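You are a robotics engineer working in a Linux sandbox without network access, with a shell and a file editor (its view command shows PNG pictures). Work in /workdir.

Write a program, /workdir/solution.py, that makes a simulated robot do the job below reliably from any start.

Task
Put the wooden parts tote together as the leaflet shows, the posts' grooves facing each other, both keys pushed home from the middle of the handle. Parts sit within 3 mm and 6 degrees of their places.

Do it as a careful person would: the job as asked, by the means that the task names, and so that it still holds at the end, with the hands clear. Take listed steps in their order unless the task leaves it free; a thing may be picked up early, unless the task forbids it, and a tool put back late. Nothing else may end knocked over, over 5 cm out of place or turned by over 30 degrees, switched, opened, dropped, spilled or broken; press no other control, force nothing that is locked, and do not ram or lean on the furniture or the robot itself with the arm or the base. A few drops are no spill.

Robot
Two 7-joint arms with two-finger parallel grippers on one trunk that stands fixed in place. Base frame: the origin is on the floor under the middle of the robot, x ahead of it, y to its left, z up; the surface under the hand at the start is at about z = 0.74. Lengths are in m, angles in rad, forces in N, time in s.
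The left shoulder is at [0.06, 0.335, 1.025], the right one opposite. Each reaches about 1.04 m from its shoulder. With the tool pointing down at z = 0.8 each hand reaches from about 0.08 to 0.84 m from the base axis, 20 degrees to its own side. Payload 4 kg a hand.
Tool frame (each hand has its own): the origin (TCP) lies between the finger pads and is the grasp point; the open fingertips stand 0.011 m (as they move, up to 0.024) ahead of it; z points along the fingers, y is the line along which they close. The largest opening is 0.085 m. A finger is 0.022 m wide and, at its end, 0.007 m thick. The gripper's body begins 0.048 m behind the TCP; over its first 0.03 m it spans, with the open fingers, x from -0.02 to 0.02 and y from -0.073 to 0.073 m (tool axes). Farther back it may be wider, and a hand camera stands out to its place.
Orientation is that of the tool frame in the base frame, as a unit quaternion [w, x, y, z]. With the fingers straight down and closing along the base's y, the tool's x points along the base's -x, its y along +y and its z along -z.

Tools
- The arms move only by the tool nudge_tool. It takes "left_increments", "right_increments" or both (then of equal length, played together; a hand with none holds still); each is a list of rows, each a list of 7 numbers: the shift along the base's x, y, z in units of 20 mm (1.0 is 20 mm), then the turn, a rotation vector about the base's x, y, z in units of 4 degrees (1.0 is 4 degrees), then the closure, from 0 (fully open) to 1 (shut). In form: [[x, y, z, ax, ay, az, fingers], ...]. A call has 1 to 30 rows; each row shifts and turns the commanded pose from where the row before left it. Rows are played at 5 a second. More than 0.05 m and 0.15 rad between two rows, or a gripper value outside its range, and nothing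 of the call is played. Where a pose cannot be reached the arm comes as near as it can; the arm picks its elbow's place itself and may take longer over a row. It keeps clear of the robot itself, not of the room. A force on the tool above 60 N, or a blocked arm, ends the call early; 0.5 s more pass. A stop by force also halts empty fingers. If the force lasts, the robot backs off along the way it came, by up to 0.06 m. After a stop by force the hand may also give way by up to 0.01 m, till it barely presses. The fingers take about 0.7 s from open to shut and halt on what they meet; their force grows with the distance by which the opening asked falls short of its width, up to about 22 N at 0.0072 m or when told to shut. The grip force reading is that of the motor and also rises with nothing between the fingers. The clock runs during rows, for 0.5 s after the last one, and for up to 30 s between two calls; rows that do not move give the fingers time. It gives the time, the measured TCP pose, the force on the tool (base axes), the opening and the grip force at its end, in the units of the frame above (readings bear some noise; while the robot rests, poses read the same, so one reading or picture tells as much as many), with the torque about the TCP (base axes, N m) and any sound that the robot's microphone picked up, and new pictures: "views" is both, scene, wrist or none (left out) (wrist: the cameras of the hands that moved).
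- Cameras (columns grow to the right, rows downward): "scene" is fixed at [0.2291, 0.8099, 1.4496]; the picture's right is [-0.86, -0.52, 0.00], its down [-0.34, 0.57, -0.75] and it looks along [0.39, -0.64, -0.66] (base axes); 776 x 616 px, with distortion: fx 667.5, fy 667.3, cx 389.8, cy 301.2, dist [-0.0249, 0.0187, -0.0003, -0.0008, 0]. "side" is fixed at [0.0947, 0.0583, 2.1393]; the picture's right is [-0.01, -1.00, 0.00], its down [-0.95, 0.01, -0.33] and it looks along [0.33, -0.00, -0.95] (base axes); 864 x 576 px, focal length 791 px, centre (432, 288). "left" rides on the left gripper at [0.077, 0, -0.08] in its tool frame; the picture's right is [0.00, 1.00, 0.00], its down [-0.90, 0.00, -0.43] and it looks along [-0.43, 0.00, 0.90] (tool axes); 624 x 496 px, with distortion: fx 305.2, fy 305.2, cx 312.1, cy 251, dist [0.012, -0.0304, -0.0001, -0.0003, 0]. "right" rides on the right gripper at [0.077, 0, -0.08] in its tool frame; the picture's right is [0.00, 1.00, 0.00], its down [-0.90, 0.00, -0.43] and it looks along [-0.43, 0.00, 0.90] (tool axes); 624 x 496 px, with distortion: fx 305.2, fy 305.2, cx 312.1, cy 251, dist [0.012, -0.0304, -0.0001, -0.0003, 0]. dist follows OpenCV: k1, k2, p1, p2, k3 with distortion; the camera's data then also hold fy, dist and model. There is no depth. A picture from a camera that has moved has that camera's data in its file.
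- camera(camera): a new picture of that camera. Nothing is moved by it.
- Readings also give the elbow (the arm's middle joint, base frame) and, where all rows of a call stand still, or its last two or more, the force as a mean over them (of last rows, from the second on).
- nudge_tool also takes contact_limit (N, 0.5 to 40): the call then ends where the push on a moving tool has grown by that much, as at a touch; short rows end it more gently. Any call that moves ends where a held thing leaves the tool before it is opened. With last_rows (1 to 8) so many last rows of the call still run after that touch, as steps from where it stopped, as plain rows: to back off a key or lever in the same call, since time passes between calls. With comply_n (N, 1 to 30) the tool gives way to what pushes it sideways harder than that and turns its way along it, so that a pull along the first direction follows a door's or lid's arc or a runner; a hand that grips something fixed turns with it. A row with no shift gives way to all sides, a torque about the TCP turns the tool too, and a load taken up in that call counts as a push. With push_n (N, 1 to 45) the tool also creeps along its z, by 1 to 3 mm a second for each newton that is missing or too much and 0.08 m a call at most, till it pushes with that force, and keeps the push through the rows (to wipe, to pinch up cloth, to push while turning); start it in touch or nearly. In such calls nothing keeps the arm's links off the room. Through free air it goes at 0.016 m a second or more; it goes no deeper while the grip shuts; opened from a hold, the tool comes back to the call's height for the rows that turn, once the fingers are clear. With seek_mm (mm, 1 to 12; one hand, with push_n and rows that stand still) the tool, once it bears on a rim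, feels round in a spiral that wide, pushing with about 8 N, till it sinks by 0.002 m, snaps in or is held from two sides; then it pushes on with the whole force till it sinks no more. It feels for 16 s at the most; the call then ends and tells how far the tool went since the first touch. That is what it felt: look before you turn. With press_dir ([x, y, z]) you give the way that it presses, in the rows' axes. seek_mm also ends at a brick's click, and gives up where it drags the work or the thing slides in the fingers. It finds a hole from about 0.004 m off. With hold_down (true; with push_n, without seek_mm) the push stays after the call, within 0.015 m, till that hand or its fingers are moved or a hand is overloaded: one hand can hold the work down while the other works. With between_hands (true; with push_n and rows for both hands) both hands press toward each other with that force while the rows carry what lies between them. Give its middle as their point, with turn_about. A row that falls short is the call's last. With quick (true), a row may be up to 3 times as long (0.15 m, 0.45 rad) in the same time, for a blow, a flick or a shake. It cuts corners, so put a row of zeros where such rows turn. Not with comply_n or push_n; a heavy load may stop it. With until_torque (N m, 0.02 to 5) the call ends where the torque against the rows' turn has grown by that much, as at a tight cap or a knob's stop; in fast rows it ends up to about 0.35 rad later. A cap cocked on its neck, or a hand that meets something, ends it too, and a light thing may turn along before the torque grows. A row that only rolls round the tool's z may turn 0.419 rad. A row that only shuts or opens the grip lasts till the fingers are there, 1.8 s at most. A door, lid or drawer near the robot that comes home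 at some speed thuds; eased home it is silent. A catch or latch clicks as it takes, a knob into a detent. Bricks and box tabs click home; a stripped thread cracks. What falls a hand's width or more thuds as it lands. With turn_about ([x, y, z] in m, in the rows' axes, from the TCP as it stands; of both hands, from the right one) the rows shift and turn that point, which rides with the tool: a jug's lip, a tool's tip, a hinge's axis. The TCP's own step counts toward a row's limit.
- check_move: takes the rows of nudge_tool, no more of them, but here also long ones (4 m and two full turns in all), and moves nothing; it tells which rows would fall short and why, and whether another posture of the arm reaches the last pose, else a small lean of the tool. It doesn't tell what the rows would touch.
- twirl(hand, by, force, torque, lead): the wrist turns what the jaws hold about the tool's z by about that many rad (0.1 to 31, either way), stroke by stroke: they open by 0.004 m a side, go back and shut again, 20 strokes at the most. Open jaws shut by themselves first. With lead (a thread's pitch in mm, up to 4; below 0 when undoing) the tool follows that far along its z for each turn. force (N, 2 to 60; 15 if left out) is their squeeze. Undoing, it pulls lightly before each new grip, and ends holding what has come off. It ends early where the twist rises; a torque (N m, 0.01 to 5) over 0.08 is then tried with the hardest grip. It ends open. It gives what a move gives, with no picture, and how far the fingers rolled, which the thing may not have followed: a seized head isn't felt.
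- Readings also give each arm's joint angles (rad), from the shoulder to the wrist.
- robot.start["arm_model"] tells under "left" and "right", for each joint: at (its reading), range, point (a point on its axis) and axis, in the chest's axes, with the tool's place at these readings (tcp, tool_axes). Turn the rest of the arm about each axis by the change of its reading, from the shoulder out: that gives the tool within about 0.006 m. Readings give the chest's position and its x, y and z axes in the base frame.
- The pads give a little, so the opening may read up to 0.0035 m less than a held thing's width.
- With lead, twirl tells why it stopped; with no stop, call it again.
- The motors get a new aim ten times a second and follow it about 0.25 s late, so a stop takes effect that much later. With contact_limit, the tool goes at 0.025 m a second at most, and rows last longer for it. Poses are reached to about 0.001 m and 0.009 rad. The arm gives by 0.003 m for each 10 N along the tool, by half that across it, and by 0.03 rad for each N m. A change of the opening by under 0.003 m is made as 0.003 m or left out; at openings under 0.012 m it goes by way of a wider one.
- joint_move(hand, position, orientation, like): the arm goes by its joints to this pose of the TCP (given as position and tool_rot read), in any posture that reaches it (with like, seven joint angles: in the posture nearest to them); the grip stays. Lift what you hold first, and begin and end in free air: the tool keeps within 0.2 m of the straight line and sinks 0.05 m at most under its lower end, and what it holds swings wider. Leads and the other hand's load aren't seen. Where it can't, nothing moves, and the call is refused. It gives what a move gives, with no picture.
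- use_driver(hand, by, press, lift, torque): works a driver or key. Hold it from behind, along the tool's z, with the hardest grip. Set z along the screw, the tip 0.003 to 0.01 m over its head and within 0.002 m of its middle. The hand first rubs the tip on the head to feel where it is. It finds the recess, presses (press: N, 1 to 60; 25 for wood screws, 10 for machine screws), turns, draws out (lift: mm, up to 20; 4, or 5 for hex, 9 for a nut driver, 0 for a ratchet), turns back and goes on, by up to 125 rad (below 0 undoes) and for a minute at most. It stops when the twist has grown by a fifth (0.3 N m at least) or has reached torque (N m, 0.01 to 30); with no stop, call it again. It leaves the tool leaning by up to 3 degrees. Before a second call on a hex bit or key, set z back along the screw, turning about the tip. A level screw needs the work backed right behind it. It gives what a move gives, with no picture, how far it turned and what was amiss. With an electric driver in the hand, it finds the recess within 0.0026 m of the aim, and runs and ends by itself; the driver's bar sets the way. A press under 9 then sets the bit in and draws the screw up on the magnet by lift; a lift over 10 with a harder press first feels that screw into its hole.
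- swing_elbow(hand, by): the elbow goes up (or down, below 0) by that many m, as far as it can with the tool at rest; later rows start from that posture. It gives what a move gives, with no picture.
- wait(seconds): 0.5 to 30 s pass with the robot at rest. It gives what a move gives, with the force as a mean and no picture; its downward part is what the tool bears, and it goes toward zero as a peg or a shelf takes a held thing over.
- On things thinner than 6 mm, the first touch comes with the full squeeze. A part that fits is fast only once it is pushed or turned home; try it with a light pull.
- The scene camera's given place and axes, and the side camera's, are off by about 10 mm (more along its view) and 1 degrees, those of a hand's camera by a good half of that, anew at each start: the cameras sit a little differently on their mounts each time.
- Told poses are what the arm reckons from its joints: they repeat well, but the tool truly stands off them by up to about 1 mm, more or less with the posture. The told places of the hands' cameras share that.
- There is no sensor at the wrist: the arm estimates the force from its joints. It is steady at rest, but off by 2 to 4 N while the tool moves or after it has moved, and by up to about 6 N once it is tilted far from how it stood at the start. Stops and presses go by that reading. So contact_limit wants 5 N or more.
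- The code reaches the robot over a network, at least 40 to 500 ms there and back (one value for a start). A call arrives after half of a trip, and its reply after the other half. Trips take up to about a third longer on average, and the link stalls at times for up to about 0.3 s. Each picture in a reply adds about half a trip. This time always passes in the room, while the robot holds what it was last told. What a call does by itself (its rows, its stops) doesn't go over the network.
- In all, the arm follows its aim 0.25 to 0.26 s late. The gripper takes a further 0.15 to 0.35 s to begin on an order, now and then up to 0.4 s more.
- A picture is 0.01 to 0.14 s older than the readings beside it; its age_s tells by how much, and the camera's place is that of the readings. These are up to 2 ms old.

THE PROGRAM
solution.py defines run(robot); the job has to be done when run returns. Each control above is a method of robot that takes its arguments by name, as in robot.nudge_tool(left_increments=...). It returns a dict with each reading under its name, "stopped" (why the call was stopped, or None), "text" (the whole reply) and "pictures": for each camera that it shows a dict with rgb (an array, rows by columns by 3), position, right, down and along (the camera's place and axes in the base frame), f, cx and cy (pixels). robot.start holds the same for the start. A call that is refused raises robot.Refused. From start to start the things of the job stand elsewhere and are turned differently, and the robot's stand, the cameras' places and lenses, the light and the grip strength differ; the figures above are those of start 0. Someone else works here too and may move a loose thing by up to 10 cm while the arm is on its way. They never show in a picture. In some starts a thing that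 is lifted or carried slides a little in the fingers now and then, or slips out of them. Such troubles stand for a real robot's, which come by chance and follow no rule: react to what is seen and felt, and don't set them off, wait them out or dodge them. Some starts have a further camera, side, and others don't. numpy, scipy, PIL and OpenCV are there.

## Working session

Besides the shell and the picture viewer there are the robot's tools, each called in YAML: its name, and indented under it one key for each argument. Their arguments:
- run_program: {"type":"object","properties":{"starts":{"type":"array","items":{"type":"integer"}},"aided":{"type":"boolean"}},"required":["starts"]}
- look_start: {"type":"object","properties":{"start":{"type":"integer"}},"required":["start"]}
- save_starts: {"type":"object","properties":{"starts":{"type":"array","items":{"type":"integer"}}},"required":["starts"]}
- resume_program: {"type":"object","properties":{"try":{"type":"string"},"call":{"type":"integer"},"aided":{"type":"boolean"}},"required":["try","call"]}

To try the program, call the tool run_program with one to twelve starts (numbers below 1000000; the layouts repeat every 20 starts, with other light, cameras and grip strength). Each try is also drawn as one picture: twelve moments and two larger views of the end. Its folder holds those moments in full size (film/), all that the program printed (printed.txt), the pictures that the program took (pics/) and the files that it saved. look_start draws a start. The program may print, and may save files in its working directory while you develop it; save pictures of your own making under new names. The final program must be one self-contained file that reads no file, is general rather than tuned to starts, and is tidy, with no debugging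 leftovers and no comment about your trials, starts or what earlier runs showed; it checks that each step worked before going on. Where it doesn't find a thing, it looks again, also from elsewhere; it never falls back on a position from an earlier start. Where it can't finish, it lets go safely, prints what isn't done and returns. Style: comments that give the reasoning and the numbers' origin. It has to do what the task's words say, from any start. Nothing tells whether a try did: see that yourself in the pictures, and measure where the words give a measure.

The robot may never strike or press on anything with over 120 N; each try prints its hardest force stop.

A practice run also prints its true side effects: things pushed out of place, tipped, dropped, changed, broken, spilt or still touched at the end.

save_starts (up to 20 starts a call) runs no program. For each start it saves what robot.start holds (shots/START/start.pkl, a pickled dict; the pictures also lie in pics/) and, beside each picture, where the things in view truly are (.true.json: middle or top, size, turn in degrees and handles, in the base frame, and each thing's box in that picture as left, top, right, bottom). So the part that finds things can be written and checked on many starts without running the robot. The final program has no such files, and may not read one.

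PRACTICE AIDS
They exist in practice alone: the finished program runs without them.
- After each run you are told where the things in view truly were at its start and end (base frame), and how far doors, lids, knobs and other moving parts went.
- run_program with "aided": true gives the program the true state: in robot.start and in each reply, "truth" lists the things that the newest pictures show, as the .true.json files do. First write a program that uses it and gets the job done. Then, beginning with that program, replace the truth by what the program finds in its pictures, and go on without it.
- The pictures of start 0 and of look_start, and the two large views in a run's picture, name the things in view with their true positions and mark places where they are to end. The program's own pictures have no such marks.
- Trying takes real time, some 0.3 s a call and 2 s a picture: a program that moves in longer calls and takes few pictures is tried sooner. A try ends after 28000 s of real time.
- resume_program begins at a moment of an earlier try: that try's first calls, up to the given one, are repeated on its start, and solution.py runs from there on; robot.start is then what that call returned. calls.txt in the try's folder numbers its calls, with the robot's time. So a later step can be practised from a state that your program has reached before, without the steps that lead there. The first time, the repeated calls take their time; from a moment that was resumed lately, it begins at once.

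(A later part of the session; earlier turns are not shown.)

```bash
cd /workdir && sed -n 400,770p src/50_job.py
```

```text
        built = [thing for thing in self.things if thing.kind is seat.host and (thing.seat or thing is self.base)]
        return [(point, min(built, key=lambda thing: norm((thing.pose[:3, 3] - point)[:2]))) for point in points]

    def target(self, seat, pose, depth):
        """Where the part should be when it is `depth` deep in its joints, these being where they were last seen."""
        points, moves = [], []
        for point, host in self.hosts(seat, pose):
            ideal = chained(host.links[:-1]) @ host.own.home if host.seat else host.pose
            points.append(point)
            moves.append(carry(host.pose @ inv(ideal), point) - point)
        span = points[0] - points[1]
        yaw = angle_about(Z, span, span + moves[0] - moves[1])
        return shift(*np.mean(moves, 0)) @ turn(Z, yaw, np.mean(points, 0)) @ self.short_of(seat, pose, seat.stroke - depth)

    def miss(self, plan, depth):
        """How far each joint of the part is from where it should be at a depth, in the seat's axes."""
        _, part, _, seat, pose, _ = plan
        return carry(inv(self.target(seat, pose, depth)) @ part.pose, seat.joints) - seat.joints

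    def bring(self, plan, depth, offset=SAME):
        """The tool reading that has the part at a depth in its joints."""
        hand, part, _, seat, pose, _ = plan
        return hand.reading_for(part.pose, self.target(seat, pose, depth) @ offset)

    def watch(self, plan):
        """Brings the free hand's camera to where it tells the most about the joints, beside the carrying hand's."""
        hand, part, _, seat, pose, _ = plan
        watcher = self.other(hand)
        if watcher.gap < WIDEST - 3:
            watcher.set_gap(WIDEST)
        hosts = self.hosts(seat, pose)
        trial = Link(SAME, ARM_PLAY)
        columns, firmness = unknowns([trial] + [link for thing in self.things for link in thing.links])
        errors = np.concatenate([leverage(part.links, np.tile(point, (3, 1)), np.eye(3), columns)
                                 - leverage(host.links, np.tile(point, (3, 1)), np.eye(3), columns) for point, host in hosts])

        def knowledge(view):
            marks = Marks(view, self.things)
            slopes = marks.slopes(columns) * marks.weight[:, None] / MARK_ERROR
            return slopes.T @ slopes

        def doubt(tool):
            trial.home = tool
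            hands = join(hand.shape, hand_shape(85).at(tool)).grown(2)
            known = own + knowledge(View(watcher.picture, hands, trial, watcher.mount))
            return np.sqrt(np.trace(errors @ np.linalg.solve(known, errors.T)) / len(errors))

        firmness[columns[part.own]][[0, 2]] = 5 ** -2       # the part may have slid by several mm
        own = np.diag(firmness) + knowledge(View(hand.picture, hand.shape.grown(2), hand.link, hand.mount))
        stroke = [self.other_arm(watcher).at(shift(*(tool - hand.tool)[:3, 3])) for tool in self.place_poses(plan)]
        middle = np.mean([point for point, _ in hosts], 0)
        goals = list(self.vantages(watcher, middle, (190, 240, 300, 360), (20, 35, 50), keep_free=stroke))
        goals.sort(key=lambda tool: doubt(tool) * (1 + 0.15 * watcher.strain(tool) + 0.5 * watcher.dislike(tool)))
        #DEV log('  watch', len(goals), 'doubt', [round(float(doubt(g)), 2) for g in goals[:1] + goals[-1:]], goals and (carry(goals[0], CAMERA[:3, 3]) - middle).round())
        return [hand, watcher] if self.try_travel(watcher, goals) else [hand]

    def poise(self, plan, offset):
        """Stands the part 1 mm before its joints.  The joints of the arm stick, and don't follow a small
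        correction, so each try is a fresh approach from 2 mm off."""
        hand, part, _, seat, pose, _ = plan
        for k in range(3):
            tool = self.bring(plan, -1.2, offset)
            back = carry(turn(Z, 137 * k), (1.5, 0, 0)) - 2 * part.pose[:3, :3] @ seat.way
            hand.move(shift(*back) @ tool, tool)
            miss = carry(inv(self.target(seat, pose, -1.2) @ offset) @ part.pose, seat.joints) - seat.joints
            #DEV log('   poise', miss.round(2).tolist(), level=2)
            if abs(miss * (1 - abs(seat.way))).max() < 0.4 + 0.15 * k:
                break

    def push(self, plan, eyes, offset):
        """One try at the joints.  Returns whether the part went home."""
        hand, part, _, seat, _, early = plan
        self.poise(plan, offset)
        # Each edge that a part has to pass is met slowly; in between it just slides.
        for depth, step in ((4, 1), (seat.stroke + (-early or 2.5), 3)):
            hand.move(*line(hand.aim, self.bring(plan, depth, offset if step == 1 else SAME), step), contact_limit=6)
            #DEV log('  pushed to', depth, self.miss(plan, min(depth, seat.stroke)).round(2).tolist(), hand.force)
            if self.miss(plan, min(depth, seat.stroke))[:, 2].max() > 2.5:
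                break
        self.observe(part, eyes)
        #DEV log('  seen', self.miss(plan, seat.stroke).round(2).tolist())
        # No rim lies this near a seat, so from here the part sinks home by itself.
        return self.miss(plan, seat.stroke - early)[:, 2].max() < min(seat.stroke / 2, 4)

    def insert(self, plan, eyes):
        """Gets a part home.  Where it lands on a rim instead, it is drawn back, seen anew and tried a little aside."""
        hand, part, _, seat, _, _ = plan
        for _ in range(3):
            hand.move(*line(hand.aim, self.bring(plan, -3), 4), contact_limit=15)
            self.observe(part, eyes)
            if not self.can_place(plan._replace(grasp=hand.grasp), 0.3):
                raise Trouble(f'the {part.kind.name} has slid too far in the fingers')
            seat.pushes += 1
            if self.push(plan, eyes, shift(*carry(turn(Z, 137 * seat.pushes), 0.5 * (seat.pushes > 2) * X))):
                return
            hand.move(*line(hand.aim, shift(z=3 - self.miss(plan, 0)[:, 2].min()) @ hand.aim, 4), contact_limit=15)
        raise Trouble(f'the {part.kind.name} would not go in')

    def find_hosts(self, plan, views):
        """A panel that leans by its own thickness has one edge where its model has the other, and a fit would settle for that."""
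        for host in {host for _, host in self.hosts(plan.seat, plan.pose)} - {self.base}:
            leans = np.random.default_rng(0).normal(size=(400, 6)) * 1.3 * host.own.play - host.own.slack
            lean, gain = vote(views, self.things, host, leans)
            #DEV log('   host', host.kind.name, lean[:3].round(1), np.degrees(lean[3:]).round(1), round(gain), level=2)
            if gain > 10:
                host.own.slack = host.own.slack + lean

    def let_go(self, hand, pose, play):
        """Leaves the held part at a pose on the base."""
        part, hand.load = hand.load, None
        part.links = (*self.base.links, Link(pose, play))
        hand.set_gap(hand.width + AJAR)
        hand.move(hand.leaned(shift(z=HOVER + 10) @ hand.tool))

    def place(self, plan):
        hand, part, _, seat, pose, _ = plan
        above, entry, home, away = self.place_poses(plan)
        self.travel(hand, above, onward=[entry, home, away])
        hand.move(*line(above, entry, 5), contact_limit=10)
        eyes = self.watch(plan)
        self.find_hosts(plan, self.observe(part, eyes))
        if seat.kind is KEY:
            return self.start_key(plan, eyes)
        self.insert(plan, eyes)
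        self.let_go(hand, pose, seat.play)
        if self.seen_in(seat, part, self.look(*eyes)) < 0.45 or not self.accept(seat, part):
            self.lose(part)
            raise Trouble(f'the {part.kind.name} was not seen to stay in its place')

    def seen_in(self, seat, part, views):
        """Fits a part to views of its seat, leaving it free to be stuck above that.  Returns the share of its edges that show."""
        part.own.set(part.own.home, np.maximum(seat.play, STUCK_PLAY))
        leans = np.linspace(-GROOVE_LEAN, GROOVE_LEAN, 21) if seat is self.groove else (-3, 0, 3)
        lifts = np.array([(0, 0, z, *np.radians([tip, lean]), 0) for z in range(31) for tip in range(-10, 11) for lean in leans])
        lift, gain = vote(views, self.things, part, lifts)
        part.own.slack = lift * (gain > 25)
        fit(views, self.things, (4, 3), only=part)
        fit(views, self.things, (2, 1.5))
        #DEV log('  SITS', part.kind.name, round(borne_out(views, self.things, part), 2), part.own.slack[:3].round(2), np.degrees(part.own.slack[3:]).round(2), 'gain', round(gain))
        return borne_out(views, self.things, part)

    def accept(self, seat, part):
        """Counts a seat as filled if the part's middle is near enough to its place."""
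        length, degrees = apart(*(pose @ shift(*middle_of(part.kind)) for pose in (part.own.home, part.own.pose)))
        if length < HOME_WITHIN[0] and degrees < HOME_WITHIN[1]:
            part.own.play = Link(SAME, seat.play).play
            part.seat, seat.part = seat, part
        elif seat is self.groove and carry(twist(part.own.slack), seat.joints)[:, 2].max() < 3:
            seat.started = part
        return bool(seat.part)

    # ---- the long divider, which a jolt can tip over in its groove till a short one crosses it

    def review_divider(self, part, views):
        """It is taken to stand straight unless the views show it otherwise."""
        seat = self.groove
        seat.part = seat.started = part.seat = None
        share = self.seen_in(seat, part, views)
        if share < 0.25:
            self.lose(part)
            raise Trouble('the long divider has left its groove')
        if share < 0.5:
            part.own.slack = np.zeros(6)
        if not self.accept(seat, part):
            raise Trouble('the long divider does not stand straight')

    def straighten(self, seat):
        """The fingers come down astride its top, wide enough for a lean either way, and shut where it ought to be."""
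        part, wide = seat.started, 52
        obstacles, options = join(self.obstacles(part), part.solid), []
        for hand, grasp in itertools.product(self.hands, grasps(LONG)):
            on = self.base.pose @ part.own.home @ shift(z=10) @ grasp.tool
            way = [hand.leaned(shift(z=HOVER) @ on), on]
            cost = hand.strain(np.array(way)).max() + hand.dislike(way[0]) + grasp.cost
            if cost < np.inf and self.is_clear(hand, opened(wide, 0), way, obstacles, 1.5):
                options.append((cost, Take(hand, part, grasp), way))
        if not options:
            seat.started = None
            raise Trouble('no hand has room to straighten the long divider')
        _, take, (over, on) = min(options, key=lambda option: option[0])
        hand = take.hand
        #DEV log('STRAIGHTEN', hand.name, take.grasp.tool[:3, 2].round(2), take.grasp.tool[:3, 3].round())
        self.travel(hand, over, wide, [on])
        self.look(hand)
        if self.close_on(take, hand.reading_for(hand.link.pose, on)):
            hand.set_gap(take.grasp.width + AJAR)
            hand.move(over)
        self.review_divider(part, self.look_at_tote())

    # ---- the keys

    def start_key(self, plan, eyes):
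        """A key binds once its tapered tip is in the tenon, and from there on drags the loose frame along, either
        way.  So the hand that brought it only starts it, and lets go with the frame upright again."""
        hand, part, _, seat, pose, _ = plan
        hand.move(*line(hand.aim, self.bring(plan, -3), 4), contact_limit=15)
        self.observe(part, eyes)
        self.poise(plan, SAME)
        for depth in (KEY_TIP + 2.5, KEY_TIP):
            hand.move(*line(hand.aim, self.bring(plan, depth), 1), contact_limit=6)
            #DEV log('  key to', depth, self.miss(plan, depth).round(2).tolist(), hand.force)
        seat.started = part
        self.let_go(hand, pose @ shift(y=KEY_TIP - seat.stroke), LOOSE_PLAY)

    def astride(self, seat, gap, stance):
        """The tool with one finger behind a key's tenon and the other a gap away, toward the handle's middle.  The
        tips stay over the shank, 0.7 mm above the top of the tenon's hole.  The stance is a tilt and a side."""
        tilt, side = stance
        tips = (0, TENON - gap / 2, 10.3 + 3.8 * abs(np.tan(np.radians(tilt))))
        return self.base.pose @ seat.pose @ frame(tips, side * Y, -Z) @ turn(Y, tilt) @ shift(z=-fingertip(gap))

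    def press_key(self, seat):
        """Squeezes a started key home between the fingers, so that the push, which would tip the tote, is taken
        by the tenon's back.  The fingers shut toward their middle, so the hand moves along, stroke by stroke."""
        part, shut = seat.started, TENON + KEY_HEAD
        wide, outward = shut + seat.stroke + 12, shift(*6 * (self.base.pose @ seat.pose)[:3, 1])

        def way(stance):
            on = outward @ self.astride(seat, wide, stance)
            return [shift(z=HOVER) @ on, on, self.astride(seat, shut, stance)]

        def cost(hand, stance):
            tools = way(stance)
            clear = self.is_clear(hand, opened(wide, 0), tools, self.obstacles(*self.parts), 5)
            return hand.strain(np.array(tools)).max() + (stance[0] / 20) ** 2 + norm(tools[1][:2, 3] - hand.shoulder[:2]) / 400 + 10 * (not clear)

        hand, stance = min(itertools.product(self.hands, itertools.product(TILTS[:7], SIGNS)), key=lambda choice: cost(*choice))
        over, on, _ = way(stance)
        #DEV log('PRESS', hand.name, stance, round(cost(hand, stance), 2))
        self.travel(hand, over, wide, [on])
        self.look(hand)
        if hand.move(*line(hand.tool, hand.reading_for(hand.link.pose, on), 5), contact_limit=8):
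            hand.move(over)
            raise Trouble('the fingers did not get astride the key')
        gap = shut + seat.stroke - KEY_TIP + 2
        hand.play([hand.reading_for(hand.link.pose, self.astride(seat, gap, stance))] * 3, gap=gap)
        for _ in range(14):
            # The full squeeze takes an opening 7.2 mm under the width; the frame leans 2 mm ahead of each stroke.
            gap = hand.gap
            hand.move(hand.reading_for(hand.link.pose, self.astride(seat, max(gap - 4, shut), stance)))
            hand.set_gap(gap - 9.5)
            #DEV log('  squeezed', round(gap, 1), round(hand.gap, 1), 'grip', _N[2][hand.name + '_finger_force'], hand.force)
            if hand.gap > gap - 0.25 or hand.gap < shut - PAD_GIVE:
                break
        gap = hand.gap
        hand.move(hand.reading_for(hand.link.pose, self.astride(seat, max(gap, shut), stance)))
        hand.set_gap(max(gap, shut) + AJAR)
        hand.move(hand.leaned(shift(z=HOVER) @ hand.tool))
        if not shut - PAD_GIVE < gap < shut + seat.stroke - 1:
            seat.started = None
            self.lose(part)
            raise Trouble('the key has missed its hole')
        part.own.set(seat.pose @ shift(y=min(shut - gap, 0)), seat.play)
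        if gap > shut + 1.2:
            raise Trouble(f'the key is stuck {gap - shut:.0f} mm short of home')
        part.seat, seat.part = seat, part

    # ---- the whole

    def holder(self):
        return next((hand for hand in self.hands if hand.load), None)

    def look_at_tote(self):
        return self.look_round(carry(self.base.pose, 80 * Z), 150, 4)

    def recover(self, lost):
        """Looks for a lost part around where it last was.  By the tote, it may be in its seat, where its
        colour would not give it away, and it may have jolted the long divider."""
        near = carry(inv(self.kit.pose) @ lost.pose, middle_of(lost.kind))
        views = self.look_at_tote() if norm(near[:2]) < 250 else []
        seat = next(seat for seat in self.seats if seat.kind is lost.kind and not seat.part)
        part = Thing(lost.kind, *self.base.links, Link(seat.pose, seat.play))
        self.parts.append(part)
        if views and self.seen_in(seat, part, views) > 0.6:
            self.accept(seat, part)
        else:
            self.parts.remove(part)
            self.search(lost.kind, [(*np.clip(near, *TABLE_SPAN)[:2], 0)])
        self.lost.remove(lost)
        if views and seat is not self.groove and self.groove.part and not self.crossing.part:
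            self.review_divider(self.groove.part, views)

    def fetch(self, seat, parts):
        """Gets one of the parts into a hand; first of all one that has fallen on the tote."""
        if seat is self.crossing:
            self.review_divider(self.groove.part, self.look_at_tote())
        fallen = [part for part in parts if (abs(carry(inv(self.base.pose), part.solid.points)[:, :2]) < BASE_SIZE / 2).all(1).any()]
        take = self.first_take(fallen, seat) or self.first_take(parts, seat)
        if not take:
            self.lose(parts[-1])
            raise Trouble(f'no hand can take the {seat.kind.name} where it lies')
        #DEV log('PLAN', seat.kind.name, seat.pose[:2, 3].round(), take.hand.name, 'from', take.part.own.home[:2, 3].round(), 'tool z', take.grasp.tool[:3, 2].round(2), 'y', take.grasp.tool[:3, 1].round(2), 'at', take.grasp.tool[:3, 3].round(), 'area', take.grasp.area)
        self.pick(take)

    def deliver(self, hand, seat):
        """Sets in the part that a hand holds, or else gets it a step nearer to that.  A part that is let go
        early has at least half of its way behind it, and drops the rest in its joints."""
        take = Take(hand, hand.load, hand.grasp)
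        if len(hand.mishaps) - self.mishaps_before >= 4:
            return self.lay_down(hand, self.origin)
        for early, plan in itertools.product(range(0, int(min(seat.stroke / 2, 15)) + 1, 3), self.plans([(0, take)], seat)):
            plan = plan._replace(early=early)
            if self.can_place(plan, 1) and self.can_carry(plan, self.place_poses(plan)[0]):
                #DEV if early: log('EARLY', early)
                return self.place(plan)
        _, pose, plan = next(self.detours([take], seat), (take, self.origin, None))
        return self.hand_over(hand, pose, plan) if plan else self.lay_down(hand, pose)

    def advance(self, seat):
        """Takes the next step toward filling a seat, from however things stand."""
        parts = [part for part in self.parts if part.kind is seat.kind and not part.seat]
        if self.preparations:
            self.preparations[0]()
            del self.preparations[0]
        elif self.holder():
            self.deliver(self.holder(), seat)
        elif self.lost:
            self.recover(self.lost[0])
        elif seat.started:
            (self.press_key if seat.kind is KEY else self.straighten)(seat)
        elif parts:
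            self.fetch(seat, parts)
        elif not (self.search(seat.kind, SWEEP) or self.search(seat.kind, np.add(SWEEP, (60, 90, 0)))):
            raise Impasse(f'no {seat.kind.name} was found on the table')

    def build(self):
        """Fills the seats in their order.  Whatever goes wrong, the hands first get clear."""
        shaken = False
        while seat := next((seat for seat in self.seats if not seat.part), None):
            #DEV checkpoint(self) if not self.holder() and not self.preparations else None
            seat.steps += 1
            if seat.steps > MOST_STEPS:
                raise Impasse(f'the {seat.kind.name} could not be set in')
            try:
                for hand in self.hands if shaken else []:
                    self.rise(hand)
                shaken = False
                self.advance(seat)
                for hand in self.hands:
                    if hand.flipped and not hand.load:
                        self.unflip(hand)
            except Trouble as trouble:
                print(f'Setback: {trouble}.')
                #DEV log('TROUBLE', trouble)
                shaken = True
            for hand in self.hands:
                hand.mishaps = [] if seat.part else hand.mishaps + [hand.goal] * shaken
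        #DEV final(self)

    def withdraw(self):
        for hand in self.hands:
            self.rise(hand)
        if self.holder():
            self.lay_down(self.holder(), self.origin)
        for hand in sorted(self.hands, key=lambda hand: -hand.tool[2, 3]):
            self.travel(hand, self.parking(hand))


def run(robot):
    job = Job(robot)
    for stage in (job.build, job.withdraw):
        try:
            stage()
        except (Trouble, Impasse) as trouble:
            print(f'Stopped: {trouble}.')
    missing = [seat.kind.name for seat in job.seats if not seat.part]
    print('Not set in: ' + ', '.join(missing) if missing else 'The tote is complete.')
```

```bash
cd /workdir && cat src/40_cell.py
```

```text
# ---------------------------------------------------------------- the robot at the board

RACK_PLAY = (0.5, 1, 0.1, 0.1, 0.4, 0.4)      # how loosely a rack holds a part
BASE_PLAY = (0.7, 0.7, 0, 0, 0, 0.3)          # the stops leave the base 1 mm each way
ROUTE_MARGIN = 15                             # the arm cuts corners a little, and lags behind its aim
TRUNK = join(box(0, 0, 380, 1000, 600, 930), box(0, 0, 240, 240, 930, 1700))     # with room to spare
EASEL_PLAY = (10, 25, 0, 0, 0, 4)             # the easel stands loose behind the board
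# Where a loose part may lie: from the table's front edge to the leaflet's top, and on top of the tote at most.
TABLE_SPAN = np.array([(-222, -640, -20), (320, 640, 190)])
# From 380 mm a hand's camera takes in some 700 x 450 mm.
SWEEP = [(-50, -330, 0), (0, 0, 0), (-50, 330, 0), (150, -250, 0), (150, 250, 0), (-50, -520, 0), (-50, 520, 0)]


class Cell:
    """The two hands and all that is known of the things on the board."""

    def __init__(self, robot):
        self.robot = robot
        self.hands = [Hand(name, self) for name in ('left', 'right')]
        self.kit = Link(SAME)
        self.base = Thing(BASE, self.kit, Link(SAME, BASE_PLAY))
        self.parts = [Thing(kind, self.kit, Link(shift(x, y, z), RACK_PLAY)) for kind, x, y, z, _ in RACKED]
        self.lost = []      # the parts that are yet to be looked for, each where it is likeliest to be
        self.first_views = []
        self.easel = Thing(EASEL, self.kit, Link(shift(165, 0, -BOARD)))
        self.board = [Thing(kind, self.kit) for kind in (GREEN_MAT, RIM, FIXTURES, SURROUNDINGS)] + [self.base, self.easel]

    @property
    def things(self):
        return self.board + self.parts

    def other(self, hand):
        return self.hands[hand is self.hands[0]]

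    def call(self, control, **arguments):
        """Uses one of the robot's controls and takes in its readings.  Returns why it stopped, or None."""
        try:
            reply = getattr(self.robot, control)(**arguments)
        except self.robot.Refused as refusal:
            raise Trouble(f'{control} was refused: {refusal}') from refusal
        for hand in self.hands:
            hand.read(reply)
        return reply['stopped']

    def check_loads(self):
        for hand in self.hands:
            if hand.load and hand.gap < hand.width - PAD_GIVE:
                part, hand.load = hand.load, None
                self.lose(part, part.solid.points[:, 2].min() - TABLE_Z - BOARD)
                raise Trouble(f'the {part.kind.name} slipped out of the fingers')

    def lose(self, part, fall=0):
        self.parts.remove(part)
        self.lost.append(Thing(part.kind, Link(shift(z=-fall) @ part.pose)))

    def blockers(self):
        """The hands as they hide things from the cameras, a little too large to be on the safe side."""
        return join(*(hand.shape for hand in self.hands)).grown(2)

    def shoot(self, hand):
        hand.picture = self.robot.camera(camera=hand.name)['pictures'][hand.name]
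        return View(hand.picture, self.blockers(), hand.link, hand.mount)

    def look(self, *hands):
        """New views.  An arm's reading is off by up to 4 px, differently in each posture, so each view is first
        lined up with all that it shows; otherwise a loose part's model would take up the error."""
        views = [self.shoot(hand) for hand in hands]
        for view in views:
            fit([view], self.things, (7, 5, 4, 2), links=view.links[:1])
        return views

    # ---- getting about

    def obstacles(self, *left_out):
        """All that stands still: the robot's trunk, and the things that no hand holds."""
        held = [hand.load for hand in self.hands]
        return join(TRUNK, *(thing.solid for thing in self.things + self.lost if thing not in (*left_out, *held)))

    def other_arm(self, hand):
        """The other arm, with room for the distance that the robot itself keeps between its arms."""
        other = self.other(hand)
        return join(other.body().grown(15), *([other.load.solid] if other.load else []))

    def in_hand(self, hand, gap=None):
        shape = hand_shape(round(hand.gap if gap is None else gap))
        return join(shape, hand.load.solid.at(inv(hand.link.pose))) if hand.load else shape

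    @staticmethod
    def is_clear(hand, shape, tools, obstacles, margin, arm_margin=10):
        """Whether a shape on the tool keeps a margin (one for all poses, or one each), and the arm its own."""
        margins = np.broadcast_to(margin, len(tools))
        # A coarse pass, from the path's middle outward, finds most collisions early.
        order = sorted(range(len(tools)), key=lambda k: (k % 6 > 0, abs(2 * k - len(tools))))
        return (hand.arm_clearance(tools, obstacles) >= arm_margin
                and all(clearance(shape, tools[k], obstacles, margins[k]) >= margins[k] for k in order))

    def route(self, hand, shape, start, goal, obstacles, roll, insist=False):
        """A clear path, or None.  Straight above its ends it may be as tight as the ends themselves are."""
        tight = [clearance(shape, end, obstacles, ROUTE_MARGIN + 2) - 2 for end in (start, goal)]
        arm_margin = min(10, hand.arm_clearance([start, goal], obstacles) - 5)

        def margin(tool):
            return max(min(ROUTE_MARGIN, *(least + 0.2 * norm((tool - end)[:2, 3]) + 20 * norm((tool - end)[:3, :3])
                                           for least, end in zip(tight, (start, goal)))), 0.2)

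        def free(path):
            if not hand.can_follow(path, *((roll, 3) if path[0] is start else (hand.posture(path[0]).roll, 0))):
                return False
            tools = [tool for a, b in zip(path, path[1:]) for tool in line(a, b, 15, 4)]
            return self.is_clear(hand, shape, tools, obstacles, [margin(tool) for tool in tools], arm_margin)

        path = next(filter(free, routes(hand, start, goal)), None) or insist and grown_route(hand, start, goal, free)
        return path[1:] if path else None

    def travel(self, hand, goal, gap=None, onward=()):
        """Takes a hand to a pose through free air.  If the other arm stands in the way, or where the
        hand is to go afterwards, that one is parked first."""
        if gap is not None and abs(gap - hand.gap) > 3:
            hand.set_gap(gap)
        hand.raise_elbow()
        shape, path = self.in_hand(hand), None
        if self.is_clear(hand, shape, [goal, *onward], self.other_arm(hand), ROUTE_MARGIN):
            path = self.way_to(hand, goal)
        if not path:
            self.park(self.other(hand))
            path = self.way_to(hand, goal, True)
        self.follow(hand, path)

    def way_to(self, hand, goal, insist=False):
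        obstacles = join(self.obstacles(), self.other_arm(hand))
        return self.route(hand, self.in_hand(hand), hand.tool, goal, obstacles, hand.roll_now(), insist)

    @staticmethod
    def lifted(shape, tool, obstacles):
        """The first pose straight above a tool pose at which a shape on it is out of any rack or joint."""
        above = [shift(z=height) @ tool for height in range(0, 121, 6)]
        return next((pose for pose in above if clearance(shape, pose, obstacles, 4) >= 4), above[-1])

    def rise(self, hand):
        tool = self.lifted(self.in_hand(hand), hand.tool, self.obstacles())
        if hand.play(line(hand.tool, tool, 4), contact_limit=20):
            raise Trouble(f'the {hand.name} hand is caught')

    def follow(self, hand, path):
        if not path:
            raise Trouble(f'the {hand.name} hand has no clear way')
        hand.relink()
        hand.goal = path[-1]
        for leg in hand.legs(path):
            stopped = hand.move(*leg) if leg[-1] is path[-1] else hand.play(leg)
            if stopped:
                raise Trouble(stopped)
            hand.raise_elbow()
            length, degrees = apart(hand.tool, leg[-1])
            if (length > 4 or degrees > 2) and (hand.move(leg[-1]) or apart(hand.tool, leg[-1])[0] > 6):
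                raise Trouble(f'the {hand.name} hand fell short')

    def parking(self, hand):
        """Over the board's end on the hand's own side, well above the tallest part, the camera outward."""
        side = np.sign(hand.shoulder[1])
        return frame((510, self.kit.pose[1, 3] + 420 * side, TABLE_Z + 330), -X * side, -Z)

    def park(self, hand):
        if apart(hand.tool, self.parking(hand))[0] > 10:
            hand.raise_elbow()
            self.follow(hand, self.way_to(hand, self.parking(hand), True))

    def unflip(self, hand):
        """Takes an arm by its joints into the posture that all plans assume.  The tool may stray by 200 mm
        and sink by 50 mm on the way, so this is done high over everything."""
        goal = shift(z=50) @ self.parking(hand)
        hand.move(hand.leaned(shift(z=max(goal[2, 3] - hand.tool[2, 3], 0)) @ hand.tool), contact_limit=20)
        x, y, z, w = Rotation.from_matrix(goal[:3, :3]).as_quat().tolist()
        self.call('joint_move', hand=hand.name, position=(goal[:3, 3] / 1000).tolist(), orientation=[w, x, y, z],
                  like=[0, 0.5, 0, 1.3, 0, 1.3, 0])
        hand.aim = hand.tool
        #DEV log('UNFLIP', hand.name, hand.joints, round(hand.swivel()), round(hand.roll_now()))

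    def vantages(self, hand, target, distances, elevations, margin=18, keep_free=()):
        """Tool poses, the easiest first, that are in reach, keep clear, and have the camera on a point.
        The point comes 8 degrees above the picture's middle, away from the fingers."""
        tools, bearings = [], []
        for bearing, elevation, distance, roll in itertools.product(range(0, 360, 30), elevations, distances, range(0, 360, 90)):
            out = carry(turn(Z, bearing) @ turn(Y, -elevation), X)
            camera = frame(target + distance * out, carry(turn(Z, bearing), X), -out) @ turn(Z, roll) @ turn(X, -8)
            tools.append(camera @ inv(hand.mount.pose))
            bearings.append((bearing, elevation))
        strains = hand.strain(np.array(tools))
        obstacles = join(self.obstacles(), self.other_arm(hand), *keep_free)
        served = set()
        for k in np.argsort(strains + 0.002 * norm(np.array(tools)[:, :3, 3] - target, axis=1), kind='stable'):
            if strains[k] < 1.2 and bearings[k] not in served and self.is_clear(
                    hand, self.in_hand(hand), [tools[k]], obstacles, margin):
                served.add(bearings[k])
                yield tools[k]

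    def try_travel(self, hand, goals):
        """Goes to the first of the poses that has a clear way with the other arm where it is."""
        hand.raise_elbow()
        for goal, insist in [(goal, False) for goal in goals[:6]] + [(goal, True) for goal in goals[:1]]:
            path = self.way_to(hand, goal, insist)
            if path:
                self.follow(hand, path)
                return True
        return False

    # ---- the first look

    def find_kit(self):
        """Finds the board to about 20 mm, from the cameras' stated places; the hands' are the better ones."""
        for attempt in range(2):
            found = []
            for name in ('left', 'right', 'scene'):
                picture = self.robot.camera(camera=name)['pictures'][name] if attempt else self.robot.start['pictures'][name]
                eye = frame(1000 * np.array(picture['position']), picture['down'], picture['along'])
                found.append(find_board(View(picture, None, Link(eye)), range(-40, 41, 2)))
            # A third of the mat, or 70000 mm2, leaves no doubt.
            pose, area = next((f for f in found if f[1] > 70000), max(found, key=lambda f: f[1]))
            if area > 30000:
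                return self.kit.set(pose)
            for hand in self.hands:
                hand.move(shift(z=100) @ hand.tool)
        raise Trouble('the board was not found')

    def survey(self):
        """Finds the board exactly, and where each camera truly sits on its hand, from views that differ
        as much as may be in their turn; then which way the posts' grooves face."""
        views = self.first_views
        for hand in self.hands:
            hand.raise_elbow()
        for hand in self.hands:
            self.park(self.other(hand))
            side = np.sign(hand.shoulder[1])
            for spot in ((-100, 270 * side, 40), (-40, 150 * side, 20), (-100, 270 * side, 40), (0, 60 * side, 20)):
                taken = [view.links[0].home for view in views if view.links[1] is hand.mount]
                goals = list(self.vantages(hand, carry(self.kit.pose, spot), (270, 330), (50, 70), 45))
                goals.sort(key=lambda goal: -min([apart(goal, tool)[1] for tool in taken] + [90])
                           + 20 * hand.strain(goal) + 0.1 * apart(goal, hand.tool)[1])
                if self.try_travel(hand, goals):
                    views.append(self.shoot(hand))
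        views = self.calibrate(views)
        for post in self.parts:
            if post.kind is POST:
                read_grooves(views, self.things, post)

    def find_leaflet(self):
        """The hands work close in front of it, and its print is not to be mistaken for parts."""
        self.easel.portraits = views = self.look_round(carry(self.easel.pose, (25, 0, 60)), 420, 2)
        card, link = Thing(CARD, *self.easel.links), self.easel.links[-1]
        moves = [(x, y, 0, 0, 0, np.radians(yaw)) for x in range(-20, 21, 2) for y in range(-24, 25, 2) for yaw in np.arange(-7, 7.1, 0.5)]
        start, results = link.home, []
        for y in range(-160, 161, 40):
            link.set(start @ shift(y=y), EASEL_PLAY)
            link.slack = vote(views, self.things + [card], card, moves)[0]
            results.append((fit(views, self.things + [card], (6, 4, 3, 2), only=card)[card].found, link.pose))
        link.set(max(results, key=lambda result: result[0])[1])
        #DEV log('leaflet', link.home[:2, 3].round(1), np.degrees(untwist(link.home)[5]).round(1), round(borne_out(views, self.things + [card], card), 2))

    def finds_kit(self, view):
        """Lets a view loose to find the kit by itself.  The mat's pattern gives the camera's place but
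        not its height, so a few heights are tried.  Returns whether the kit's edges then fall into place."""
        arm, results = view.links[0], []
        arm.set(arm.home, (30, 30, 30, 3, 3, 3))
        for height in range(-28, 29, 7):
            arm.slack = untwist(inv(arm.home) @ shift(z=height) @ arm.home)
            seen, _ = find_board(view, np.degrees(untwist(self.kit.pose)[5]) + np.arange(-4, 5))
            arm.slack = untwist(inv(arm.home) @ self.kit.pose @ inv(seen) @ arm.pose)
            tally = fit([view], self.things, (12, 10, 8, 6, 4, 3, 2), links=[arm])
            found, expected = np.sum([tally[thing] for thing in self.things if thing.kind is not POST], 0)
            results.append((found / max(expected, 150), arm.slack))
        arm.set(arm.home, ARM_PLAY)
        share, arm.slack = max(results, key=lambda result: result[0])
        #DEV log('view', round(share, 2), sum(r[0] > share - 0.03 for r in results), arm.slack.round(3))
        return share > 0.65

    def calibrate(self, views):
        """Once each view has found the kit, the arms' readings are believed again, and what is left
        over is the cameras' mounts and the kit's place.  Returns the views that were of use."""
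        good = list(filter(self.finds_kit, views))
        if any(sum(view.links[1] is hand.mount for view in good) < 2 for hand in self.hands):
            raise Trouble('the cameras could not be calibrated on the kit')
        self.kit.set(self.kit.pose, (30, 30, 1, 0.05, 0.05, 3))
        fit(good, self.things, (3, 3, 3, 2, 2, 1.5))
        #DEV log('kit', untwist(self.kit.pose).round(3), *[(h.name, h.mount.slack[:3].round(2), np.degrees(h.mount.slack[3:]).round(2)) for h in self.hands])
        #DEV log('arm slack', np.array([np.r_[v.links[0].slack[:3], np.degrees(v.links[0].slack[3:])] for v in good]).round(2))
        for link in [self.kit] + [hand.mount for hand in self.hands]:
            link.set(link.pose)
        for hand in self.hands:
            hand.relink()
        return good

    # ---- finding what lies loose

    def look_round(self, point, size, count):
        """Views of a place on the board from directions as different as may be, for things up to a size."""
        ways, views = [], []
        distances, elevations = ((150, 190), (35, 50, 70)) if size < 50 else ((0.5 * size + 170, 0.5 * size + 220), (45, 70))
        for hand in sorted(self.hands, key=lambda hand: (bool(hand.load), norm(hand.shoulder - point))):
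            if len(views) < count and not hand.load:
                self.park(self.other(hand))
                if hand.gap < WIDEST - 3:
                    hand.set_gap(WIDEST)
                goals = list(self.vantages(hand, point, distances, elevations, 25 if size < 50 else 60))
                solid = self.obstacles()

                def way(goal):
                    return unit(carry(goal, CAMERA[:3, 3]) - point)

                def merit(goal):
                    novelty = min([np.degrees(norm(way(goal) - other)) for other in ways] + [60])
                    hidden = solid.distance(point + np.outer(np.arange(25, 150, 3), way(goal)), 1).min() < 1
                    return novelty - 60 * hidden - 20 * (hand.strain(goal) + hand.dislike(goal)) - 0.1 * apart(goal, hand.tool)[1]
                while len(views) < count and self.try_travel(hand, sorted(goals, key=merit, reverse=True)):
                    ways.append(way(hand.tool))
                    views += self.look(hand)
        return views

    def patches(self, kind, views):
        """Points on the table where the views show something of a kind's colour and about its size."""
        usual = norm(skin(kind)[1], axis=1).sum() / 4     # a body's mean outline is a quarter of its surface
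        found = [(point, area / usual) for view in views for point, area in Sight(view, self.things).blobs(kind.colour)]
        low, high = TABLE_SPAN
        return [(point, share) for point, share in found
                if 0.12 < share < 4 and all(low < carry(inv(self.kit.pose), point)) and all(carry(inv(self.kit.pose), point) < high)]

    def audit(self, views):
        """A falling part may knock others over.  Gives up the poses of those that some views ought to show plainly, and don't."""
        for thing, (found, expected) in support(marks_in(views, self.things), self.things).items():
            #DEV if thing in self.parts and expected > 60 and found < 0.55 * expected: log('   audit', thing.kind.name, round(found), round(expected))
            if thing in self.parts and self.base.own not in thing.links and expected > 100 and found < 0.3 * expected:
                self.lose(thing)

    def search(self, kind, spots):
        """Looks for a part around some spots on the board, first from one side and then from three.  Each
        patch that could be the part gets a close look.  Returns the part, or None."""
        size = np.ptp(kind.shape.corners, axis=(0, 1)).max()
        checked = []
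        for count, spot in itertools.product((1, 3), carry(self.kit.pose, spots)):
            patches = self.patches(kind, self.look_round(spot, 400, count))
            patches.sort(key=lambda patch: abs(np.log(patch[1])) + norm(patch[0] - spot) / 300)
            #DEV log('  patches', kind.name, [(*(p - self.kit.pose[:3, 3]).round().tolist(), round(float(a), 2)) for p, a in patches])
            for point, _ in patches[:3]:
                if sum(norm(point - other) < 20 + size / 4 for other in checked) < min(count, 2):
                    checked.append(point)
                    views = self.look_round(point, size, 4)
                    again = [p for p, _ in self.patches(kind, views) if norm(p - point) < 15 + size / 3]
                    part = again and locate(kind, views, self.things, np.median(again, axis=0), self.kit)
                    if part:
                        part.own.set(part.own.pose, LOOSE_PLAY)
                        #DEV log('FOUND', kind.name, carry(part.own.pose, middle_of(kind)).round(1), 'up', part.pose[2, :3].round(2), 'heading', round(angle_about(Z, X, part.pose[:3, 1] * (1, 1, 0))))
                        #DEV truth('found')
                        self.parts.append(part)
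                        self.audit(views)
                        return part
        return None
```

```bash
cd /workdir && cat src/25_loose.py && cat dev/hooks.py && cat dev/x_drop.py
```

```text
def groove_signs(view, things, post):
    """For a post's sides +x, +y, -x and -y: how much the view speaks for a groove (above 0) or against.
    A groove shows as a dark stripe down the side's middle, and as a notch in the shoulder."""
    spots = np.array([(10.9, 0, z) for z in range(6, 92, 5)] + [(8.2, y, POST_TOP) for y in (-1, -0.3, 0.3, 1)])
    normals = np.where(spots[:, 2:] < POST_TOP, X, Z)
    scene, signs = view.scene(things)[0], np.zeros(4)
    for side in range(4):
        pose = inv(view.pose) @ post.pose @ turn(Z, 90 * side)
        points = carry(pose, spots[:, None] + np.outer((0, 7.3, -7.3), Y))
        pixels = view.project(points)
        depth = cast(scene, (points / points[..., 2:]).reshape(-1, 3))[0].reshape(-1, 3)
        usable = (((depth > points[..., 2] - 1) & view.shows(pixels)).all(1) & (norm(pixels[:, 1] - pixels[:, 2], axis=1) > 9)
                  & ((normals @ pose[:3, :3].T * unit(points[:, 0])).sum(1) < -0.3))
        shade = np.log(sample(view.rgb, pixels).mean(2) + 10)
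        # Light that falls off across the side leaves the middle between its flanks; the grain is under 0.1.
        contrast = abs(shade[:, 0] - np.median(shade, axis=1))
        signs[side] = np.clip(contrast / 0.1 - 1, -1, 1)[usable].sum()
    return signs


def read_grooves(views, things, post):
    """Turns a post's model to the quarter that all views of it so far speak for.  Returns whether it had to."""
    signs = post.grooves + sum(groove_signs(view, things, post) for view in views)
    quarter = np.argmax(signs + np.roll(signs, -1))
    post.grooves = np.roll(signs, -quarter)
    #DEV log('  grooves', post.grooves.round(), quarter, level=2)
    if quarter:
        post.own.put(post.own.pose @ turn(Z, 90 * quarter))
    return bool(quarter)


# ---------------------------------------------------------------- things that lie loose

STRIDE = 2                            # px between the samples of a picture
GRAIN = 2                             # mm between the samples of a surface
LOOSE_PLAY = (3, 3, 3, 4, 4, 4)       # how well an outline gives a pose


class Sight:
    """What a view shows beyond the things that are known."""

    def __init__(self, view, things):
        self.view = view
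        seen = view.colours[::STRIDE, ::STRIDE]
        rays = view.rays(STRIDE * np.argwhere(np.ones_like(seen))[:, ::-1])
        scene, owners = view.scene(things)
        depth, block, _ = map(np.concatenate, zip(*(cast(scene, some) for some in np.array_split(rays, 16))))
        self.depth, owner = depth.reshape(seen.shape), owners[block].reshape(seen.shape)
        self.behind = carry(view.pose, rays * depth[:, None]).reshape(*seen.shape, 3)
        known = np.array([thing.kind.colour for thing in things] + [UNKNOWN, UNKNOWN])[owner]
        for k, thing in enumerate(things):
            for portrait in thing.portraits:
                pixels = portrait.project(carry(inv(portrait.pose), self.behind))
                known = np.where((owner == k) & (sample(np.uint8(portrait.colours), pixels, cv2.INTER_NEAREST) == seen), seen, known)
        telling = (owner < len(things)) & (view.rgb[::STRIDE, ::STRIDE].max(2) > 30)
        self.news = np.where(telling & (seen != known), seen, UNKNOWN)
        # For each colour of part: 1 where it shows though nothing known has it, and -1 where the known shows.
        # Walnut that blurs into the mat passes for pale wood, and pale wood in deep shade for walnut.
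        self.evidence = np.zeros((3, *seen.shape), np.float32)
        for colour in (PALE, WALNUT, BLUE):
            akin = (seen <= WALNUT) & (colour <= WALNUT)
            layer = np.select([self.news == colour, seen == colour, (seen == known) | (seen == MAT), akin], [1, 0.2, -1, 0.7], 0)
            self.evidence[colour] = cv2.GaussianBlur(np.float32(layer * telling), (0, 0), 0.6)

    def blobs(self, colour):
        """Patches of a colour that nothing known accounts for: the point behind each, and its area in mm2."""
        mask = cv2.morphologyEx(np.uint8(self.news == colour), cv2.MORPH_OPEN, np.ones((3, 3), np.uint8))
        count, labels = cv2.connectedComponents(mask)
        areas = (self.depth * STRIDE / self.view.focal[0]) ** 2
        return [(np.median(self.behind[labels == k], axis=0), areas[labels == k].sum()) for k in range(1, count)]


@functools.cache
def surface(kind):
    """Points on a grid all over a part's surface, and their normals times the area that each stands for."""
    low, high = kind.shape.corners.min((0, 1)), kind.shape.corners.max((0, 1))
    counts = np.ceil((high - low) / GRAIN).astype(int)
    size = (high - low) / counts
    cells = low + size * (np.argwhere(np.ones(counts)) + 0.5)
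    inside = np.pad(kind.shape.distance(cells, 1).reshape(counts) <= 0, 1).astype(int)
    points, normals = [], []
    for k, axis in enumerate(np.eye(3)):
        step = np.diff(inside, axis=k)
        points += list(low + size * (np.argwhere(step) - 0.5 + axis / 2))
        normals += list(np.outer(-step[step != 0], axis) * size.prod() / size[k])
    return np.array(points), np.array(normals)


@functools.cache
def skin(kind):
    """500 of the surface's points that stand for all, with their normals and their colours."""
    points, normals = surface(kind)
    chosen = np.random.default_rng(0).permutation(len(points))[:500]
    dowel = (points[chosen, 2] > POST_TOP + 2) & (kind is POST)
    return points[chosen], normals[chosen] * len(points) / len(chosen), np.where(dowel, PALE, kind.colour)


def likeness(kind, sights, poses, every=1):
    """For each pose: the area of the part's outline that the sights bear out, less what they deny; and its whole area."""
    points, normals, colours = (values[::every] for values in skin(kind))
    score, whole = np.zeros((2, len(poses)))
    for sight in sights:
        seen = inv(sight.view.pose) @ poses
        spots = points @ seen[:, :3, :3].swapaxes(1, 2) + seen[:, None, :3, 3]
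        areas = -every * ((normals @ seen[:, :3, :3].swapaxes(1, 2)) * unit(spots)).sum(2).clip(None, 0)
        pixels = sight.view.project(spots)
        u, v = np.moveaxis(np.rint(pixels.clip(0, sight.view.size - STRIDE) / STRIDE).astype(int), -1, 0)
        areas *= sight.view.shows(pixels) & (spots[..., 2] < sight.depth[v, u] + 2)
        score += (areas * sight.evidence[colours, v, u]).sum(1)
        whole += areas.sum(1)
    return score, whole


def resting_turns():
    """Each of a block's six faces downward, the underside first."""
    return [SAME, turn(X, 90), turn(Y, 90), turn(Y, -90), turn(X, -90), turn(X, 180)]


def outline_poses(kind, sights, solid, near):
    """Poses at which a part's outline fills a patch near a point, without sinking into the solid.  For each
    face that may lie downward, and for leaning poses, a family of guesses is shaken ever more gently;
    each keeps what improves it, and the worst drop out.  The families' winners come back, the best first."""
    random = np.random.default_rng(0)
    corners = kind.shape.corners.reshape(-1, 3)
    middle, length = (corners.min(0) + corners.max(0)) / 2, np.ptp(corners, axis=0).max()
    probes = skin(kind)[0][:24]
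    guesses = [turn(Z, yaw) @ rest for rest in resting_turns() for yaw in range(0, 360, 20)]
    guesses += [twist(np.r_[0, 0, 0, v]) for v in Rotation.random(36, random).as_rotvec()]
    poses = np.array([shift(*near + Z * (1 - carry(guess, corners - middle)[:, 2].min())) @ guess for guess in guesses])
    families, tries = len(poses) // 18, 24
    for k, spread in enumerate(np.geomspace(0.2, 0.008, 24)):
        # At first a guess keeps its face down.
        moves = random.normal(size=(len(poses) * tries, 6)) * spread * (length, length, length / 2, 1, 1, 1)
        moves *= random.random(moves.shape) < (0.9, 0.9, *[0.4 * (k > 3)] * 3, 0.6)
        moves[::tries] = 0
        shaken = np.repeat(poses, tries, 0)
        shaken[:, :3, :3] = Rotation.from_rotvec(moves[:, 3:]).as_matrix() @ shaken[:, :3, :3]
        shaken[:, :3, 3] += moves[:, :3]
        placed = shaken @ shift(*-middle)
        score, whole = likeness(kind, sights, placed, 4 if k < 10 else 2)
        sunk = -solid.distance((probes @ placed[:, :3, :3].swapaxes(1, 2) + placed[:, None, :3, 3]).reshape(-1, 3), 0)
        score = (score - 0.5 * whole.mean() * sunk.reshape(len(placed), -1).mean(1)).reshape(-1, tries)
        size = len(poses) // families
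        best = (np.argsort(-score.max(1).reshape(families, size))[:, :max(2, size - 1 - (size > 8))]
                + size * np.arange(families)[:, None]).ravel()
        poses, scores = shaken[tries * best + score[best].argmax(1)], score[best].max(1)
    return [poses[k] @ shift(*-middle) for k in np.argsort(-scores) if scores[k] > 0.7 * scores.max()]


def locate(kind, views, things, near, anchor):
    """A part of a kind that lies near a point, as a Thing on the anchor link, or None.  Its outline
    gives a few poses; each is fitted to the edges, and judged by outline and edges together."""
    #DEV record_fit(views, things, (kind, near), 'locate')
    sights = [Sight(view, things) for view in views]
    tried, best = [], (0, None)
    for pose in outline_poses(kind, sights, join(*(thing.solid for thing in things)), near):
        if kind in (SIDE, RAIL, HANDLE) and pose[2, 2] < 0:
            # These are the same either side up.
            pose = pose @ turn(Y, 180, kind.shape.corners.mean((0, 1)))
        if not any(length < 3 and degrees < 8 for length, degrees in (apart(pose, other) for other in tried)):
            tried.append(pose)
            part = Thing(kind, anchor, Link(inv(anchor.pose) @ pose, LOOSE_PLAY))
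            fit(views, things + [part], (5, 4), only=part)
            if kind is POST:
                read_grooves(views, things + [part], part)
            found, expected = fit(views, things + [part], (3, 2, 2, 1.5), only=part)[part]
            (score,), (whole,) = likeness(kind, sights, part.pose[None])
            #DEV log('    candidate', (inv(anchor.pose) @ part.pose)[:3, 3].round(1), 'up', part.pose[2, :3].round(2), 'heading', round(angle_about(Z, X, part.pose[:3, 1] * (1, 1, 0))), 'edges', round(found), round(expected), 'outline', round(score), round(whole), level=2)
            if found > 0.55 * expected > 10 and score > 0.35 * whole:
                best = max(best, (score * found / expected, part), key=lambda entry: entry[0])
    return best[1]
# ---- development hooks (never in the final file)
import pickle as _pk, io as _io, time as _time, traceback as _tb, base64 as _b64, zlib as _zl
_LOG = open('log.txt', 'w'); _FITS = open('fits.pkl', 'wb'); _N = [0, 0.0, None]; _KEEP = [0]
np.set_printoptions(suppress=True, linewidth=200, legacy='1.25')
def log(*a, level=1):
    print(f'{_N[0]:4d} {_N[1]:6.1f}', *a, file=_LOG, flush=True)
class _P(_pk.Pickler):
    def persistent_id(self, o):
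        if isinstance(o, _Robot): return ('robot',)
        if isinstance(o, dict) and 'rgb' in o and 'serial' in o: return ('pic', o['serial'], {k: v for k, v in o.items() if k != 'rgb'}, o['rgb'].shape)
        if isinstance(o, np.ndarray) and o.ndim >= 2 and o.shape[0] > 400 and o.shape[1] > 400 and not (_KEEP[0] and o.ndim == 2): return ('none',)
        if id(o) in _IDS: return ('g', _IDS[id(o)])
_IDS = {id(v): k for k, v in globals().items() if k[0] != '_' and (isinstance(v, (Kind, Shape)) or isinstance(v, type) and v.__module__ == Link.__module__)}
def _dump(o):
    f = _io.BytesIO(); _P(f).dump(o); return _zl.compress(f.getvalue(), 1)
def record_fit(views, things, reaches, only):
    _pk.dump((_N[0], _dump((views, things, reaches, only))), _FITS); _FITS.flush()
def truth(tag=''):
    for t in (_N[2] or {}).get('truth', []): log('TRUTH', tag, {k: v for k, v in t.items() if k not in ('box', 'boxes')})
def final(job):
    checkpoint(job); views = job.look_at_tote(); truth('end')
    for seat in job.seats[5:]: job.seen_in(seat, seat.part, views)
def checkpoint(job):
    for v in job.easel.portraits: v.colours
    _KEEP[0] = 1; open(f'state_{_N[0]}.pkl', 'wb').write(_dump(job)); _KEEP[0] = 0
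class _Robot:
    def __init__(s, r):
        s.r = r; s.Refused = r.Refused; s.start = r.start
        for c, p in s.start.get('pictures', {}).items(): p['serial'] = f'000_{c}'
    def __getattr__(s, name):
        def f(**k):
            _N[0] += 1
            r = getattr(s.r, name)(**k); _N[1] = r.get('time_s', _N[1]); _N[2] = r
            for c, p in r.get('pictures', {}).items(): p['serial'] = f'{_N[0]:03d}_{c}'
            if r.get('sound') or 'sound' in r.get('text', '') or 'heard' in r.get('text', ''): log('SOUND', [l for l in r['text'].splitlines() if 'sound' in l or 'heard' in l])
            if r.get('stopped') and 'contact_limit' not in k: log('TEXT', r['text'][:400])
            return r
        return f
class _U(_pk.Unpickler):
    def persistent_load(self, p):
        if p[0] == 'robot': return self.robot
        if p[0] == 'pic': return dict(p[2], rgb=np.zeros(p[3], np.uint8))
        if p[0] == 'g': return globals()[p[1]]
_Job = Job
def Job(robot):
    if 'state' not in OPTS: return _Job(robot)
    u = _U(_io.BytesIO(_zl.decompress(_b64.b64decode(OPTS['state'])))); u.robot = robot
    _N[0] = int(OPTS['call']); job = u.load()
    job.easel.portraits = [v for v in job.easel.portraits if v.__dict__.get('colours') is not None]
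    return job
_IDS[id(_Job)] = '_Job'
_run = run
def run(robot):
    t = _time.time()
    try:
        if 'extra' in OPTS: exec(OPTS['extra'], globals())
        _run(_Robot(robot))
    except Exception:
        log(_tb.format_exc()); print(_tb.format_exc()[-800:])
    log('END real', round(_time.time() - t), 'cpu', round(_time.process_time()))
# practice: lets parts fall on purpose, to exercise the recovery
_follow = Cell.follow
_DROP = {}
def _fol(self, hand, path):
    if 'rng' not in _DROP:
        _DROP['rng'] = r = np.random.default_rng(int(self.robot.start['pictures']['left']['rgb'].sum()) if 'state' not in OPTS else 0)
        _DROP['seats'] = {k for k in range(len(self.seats)) if r.random() < (0.14 if k < 4 else 0.33 if k < 15 else 0.15) and 'state' not in OPTS}
        log('DROPS', _DROP['seats'])
    k = next((k for k, s in enumerate(self.seats) if not s.part), None)
    if hand.load and path and k in _DROP['seats'] and len(path) > 3:
        _DROP['seats'].remove(k)
        cut = int(_DROP['rng'].integers(1, len(path) - (6 if hand.load.kind is KEY and len(path) > 9 else 1)))
        _follow(self, hand, path[:cut])
        log('DROP', hand.load.kind.name, carry(inv(self.kit.pose) @ hand.load.pose, middle_of(hand.load.kind)).round())
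        part, hand.load = hand.load, None
        part.links = (Link(part.pose),)
        hand.play(path[cut:cut + 2], gap=min(hand.width + 10, 85))
        hand.move(hand.aim)
        self.lose(part)
        raise Trouble(f'the {part.kind.name} slipped out (on purpose)')
    return _follow(self, hand, path)
Cell.follow = _fol
_fetch = _Job.fetch
def _f(self, seat, parts):
    try: return _fetch(self, seat, parts)
    except Trouble as t:
        if 'no hand can take' in str(t):
            _DROP['none'] = _DROP.get('none', 0) + 1
            if _DROP['none'] > 1: log('FATAL', t); truth('fatal'); raise SystemError(str(t))
        raise
_Job.fetch = _f
# practice: tips the long divider over in its groove
_adv = _Job.advance
def _tip(self):
    part = self.groove.part; opts = []
    for hand, grasp in itertools.product(self.hands, grasps(LONG)):
        on = self.base.pose @ part.own.home @ shift(z=14) @ grasp.tool
        way = [hand.leaned(shift(z=HOVER) @ on), on]
        if self.is_clear(hand, opened(52, 0), way, self.obstacles(), 2): opts.append((hand.strain(np.array(way)).max() + grasp.cost, hand, way))
    _, hand, (over, on) = min(opts, key=lambda o: o[0])
    self.travel(hand, over, 20, [on]); s = _DROP['rng'].choice([-1, 1])
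    hand.move(*line(over, on, 6), *line(on, shift(18 * s) @ on, 3), contact_limit=8); hand.move(shift(13 * s, 0, HOVER) @ on)
    log('TIPPED')
def _a(self, seat):
    if 'rng' in _DROP and 'tip' not in _DROP: _DROP['tip'] = _DROP['rng'].random() < 0.4
    if _DROP.get('tip') and seat is self.crossing and not self.holder():
        _DROP['tip'] = False; _tip(self)
    return _adv(self, seat)
_Job.advance = _a
```

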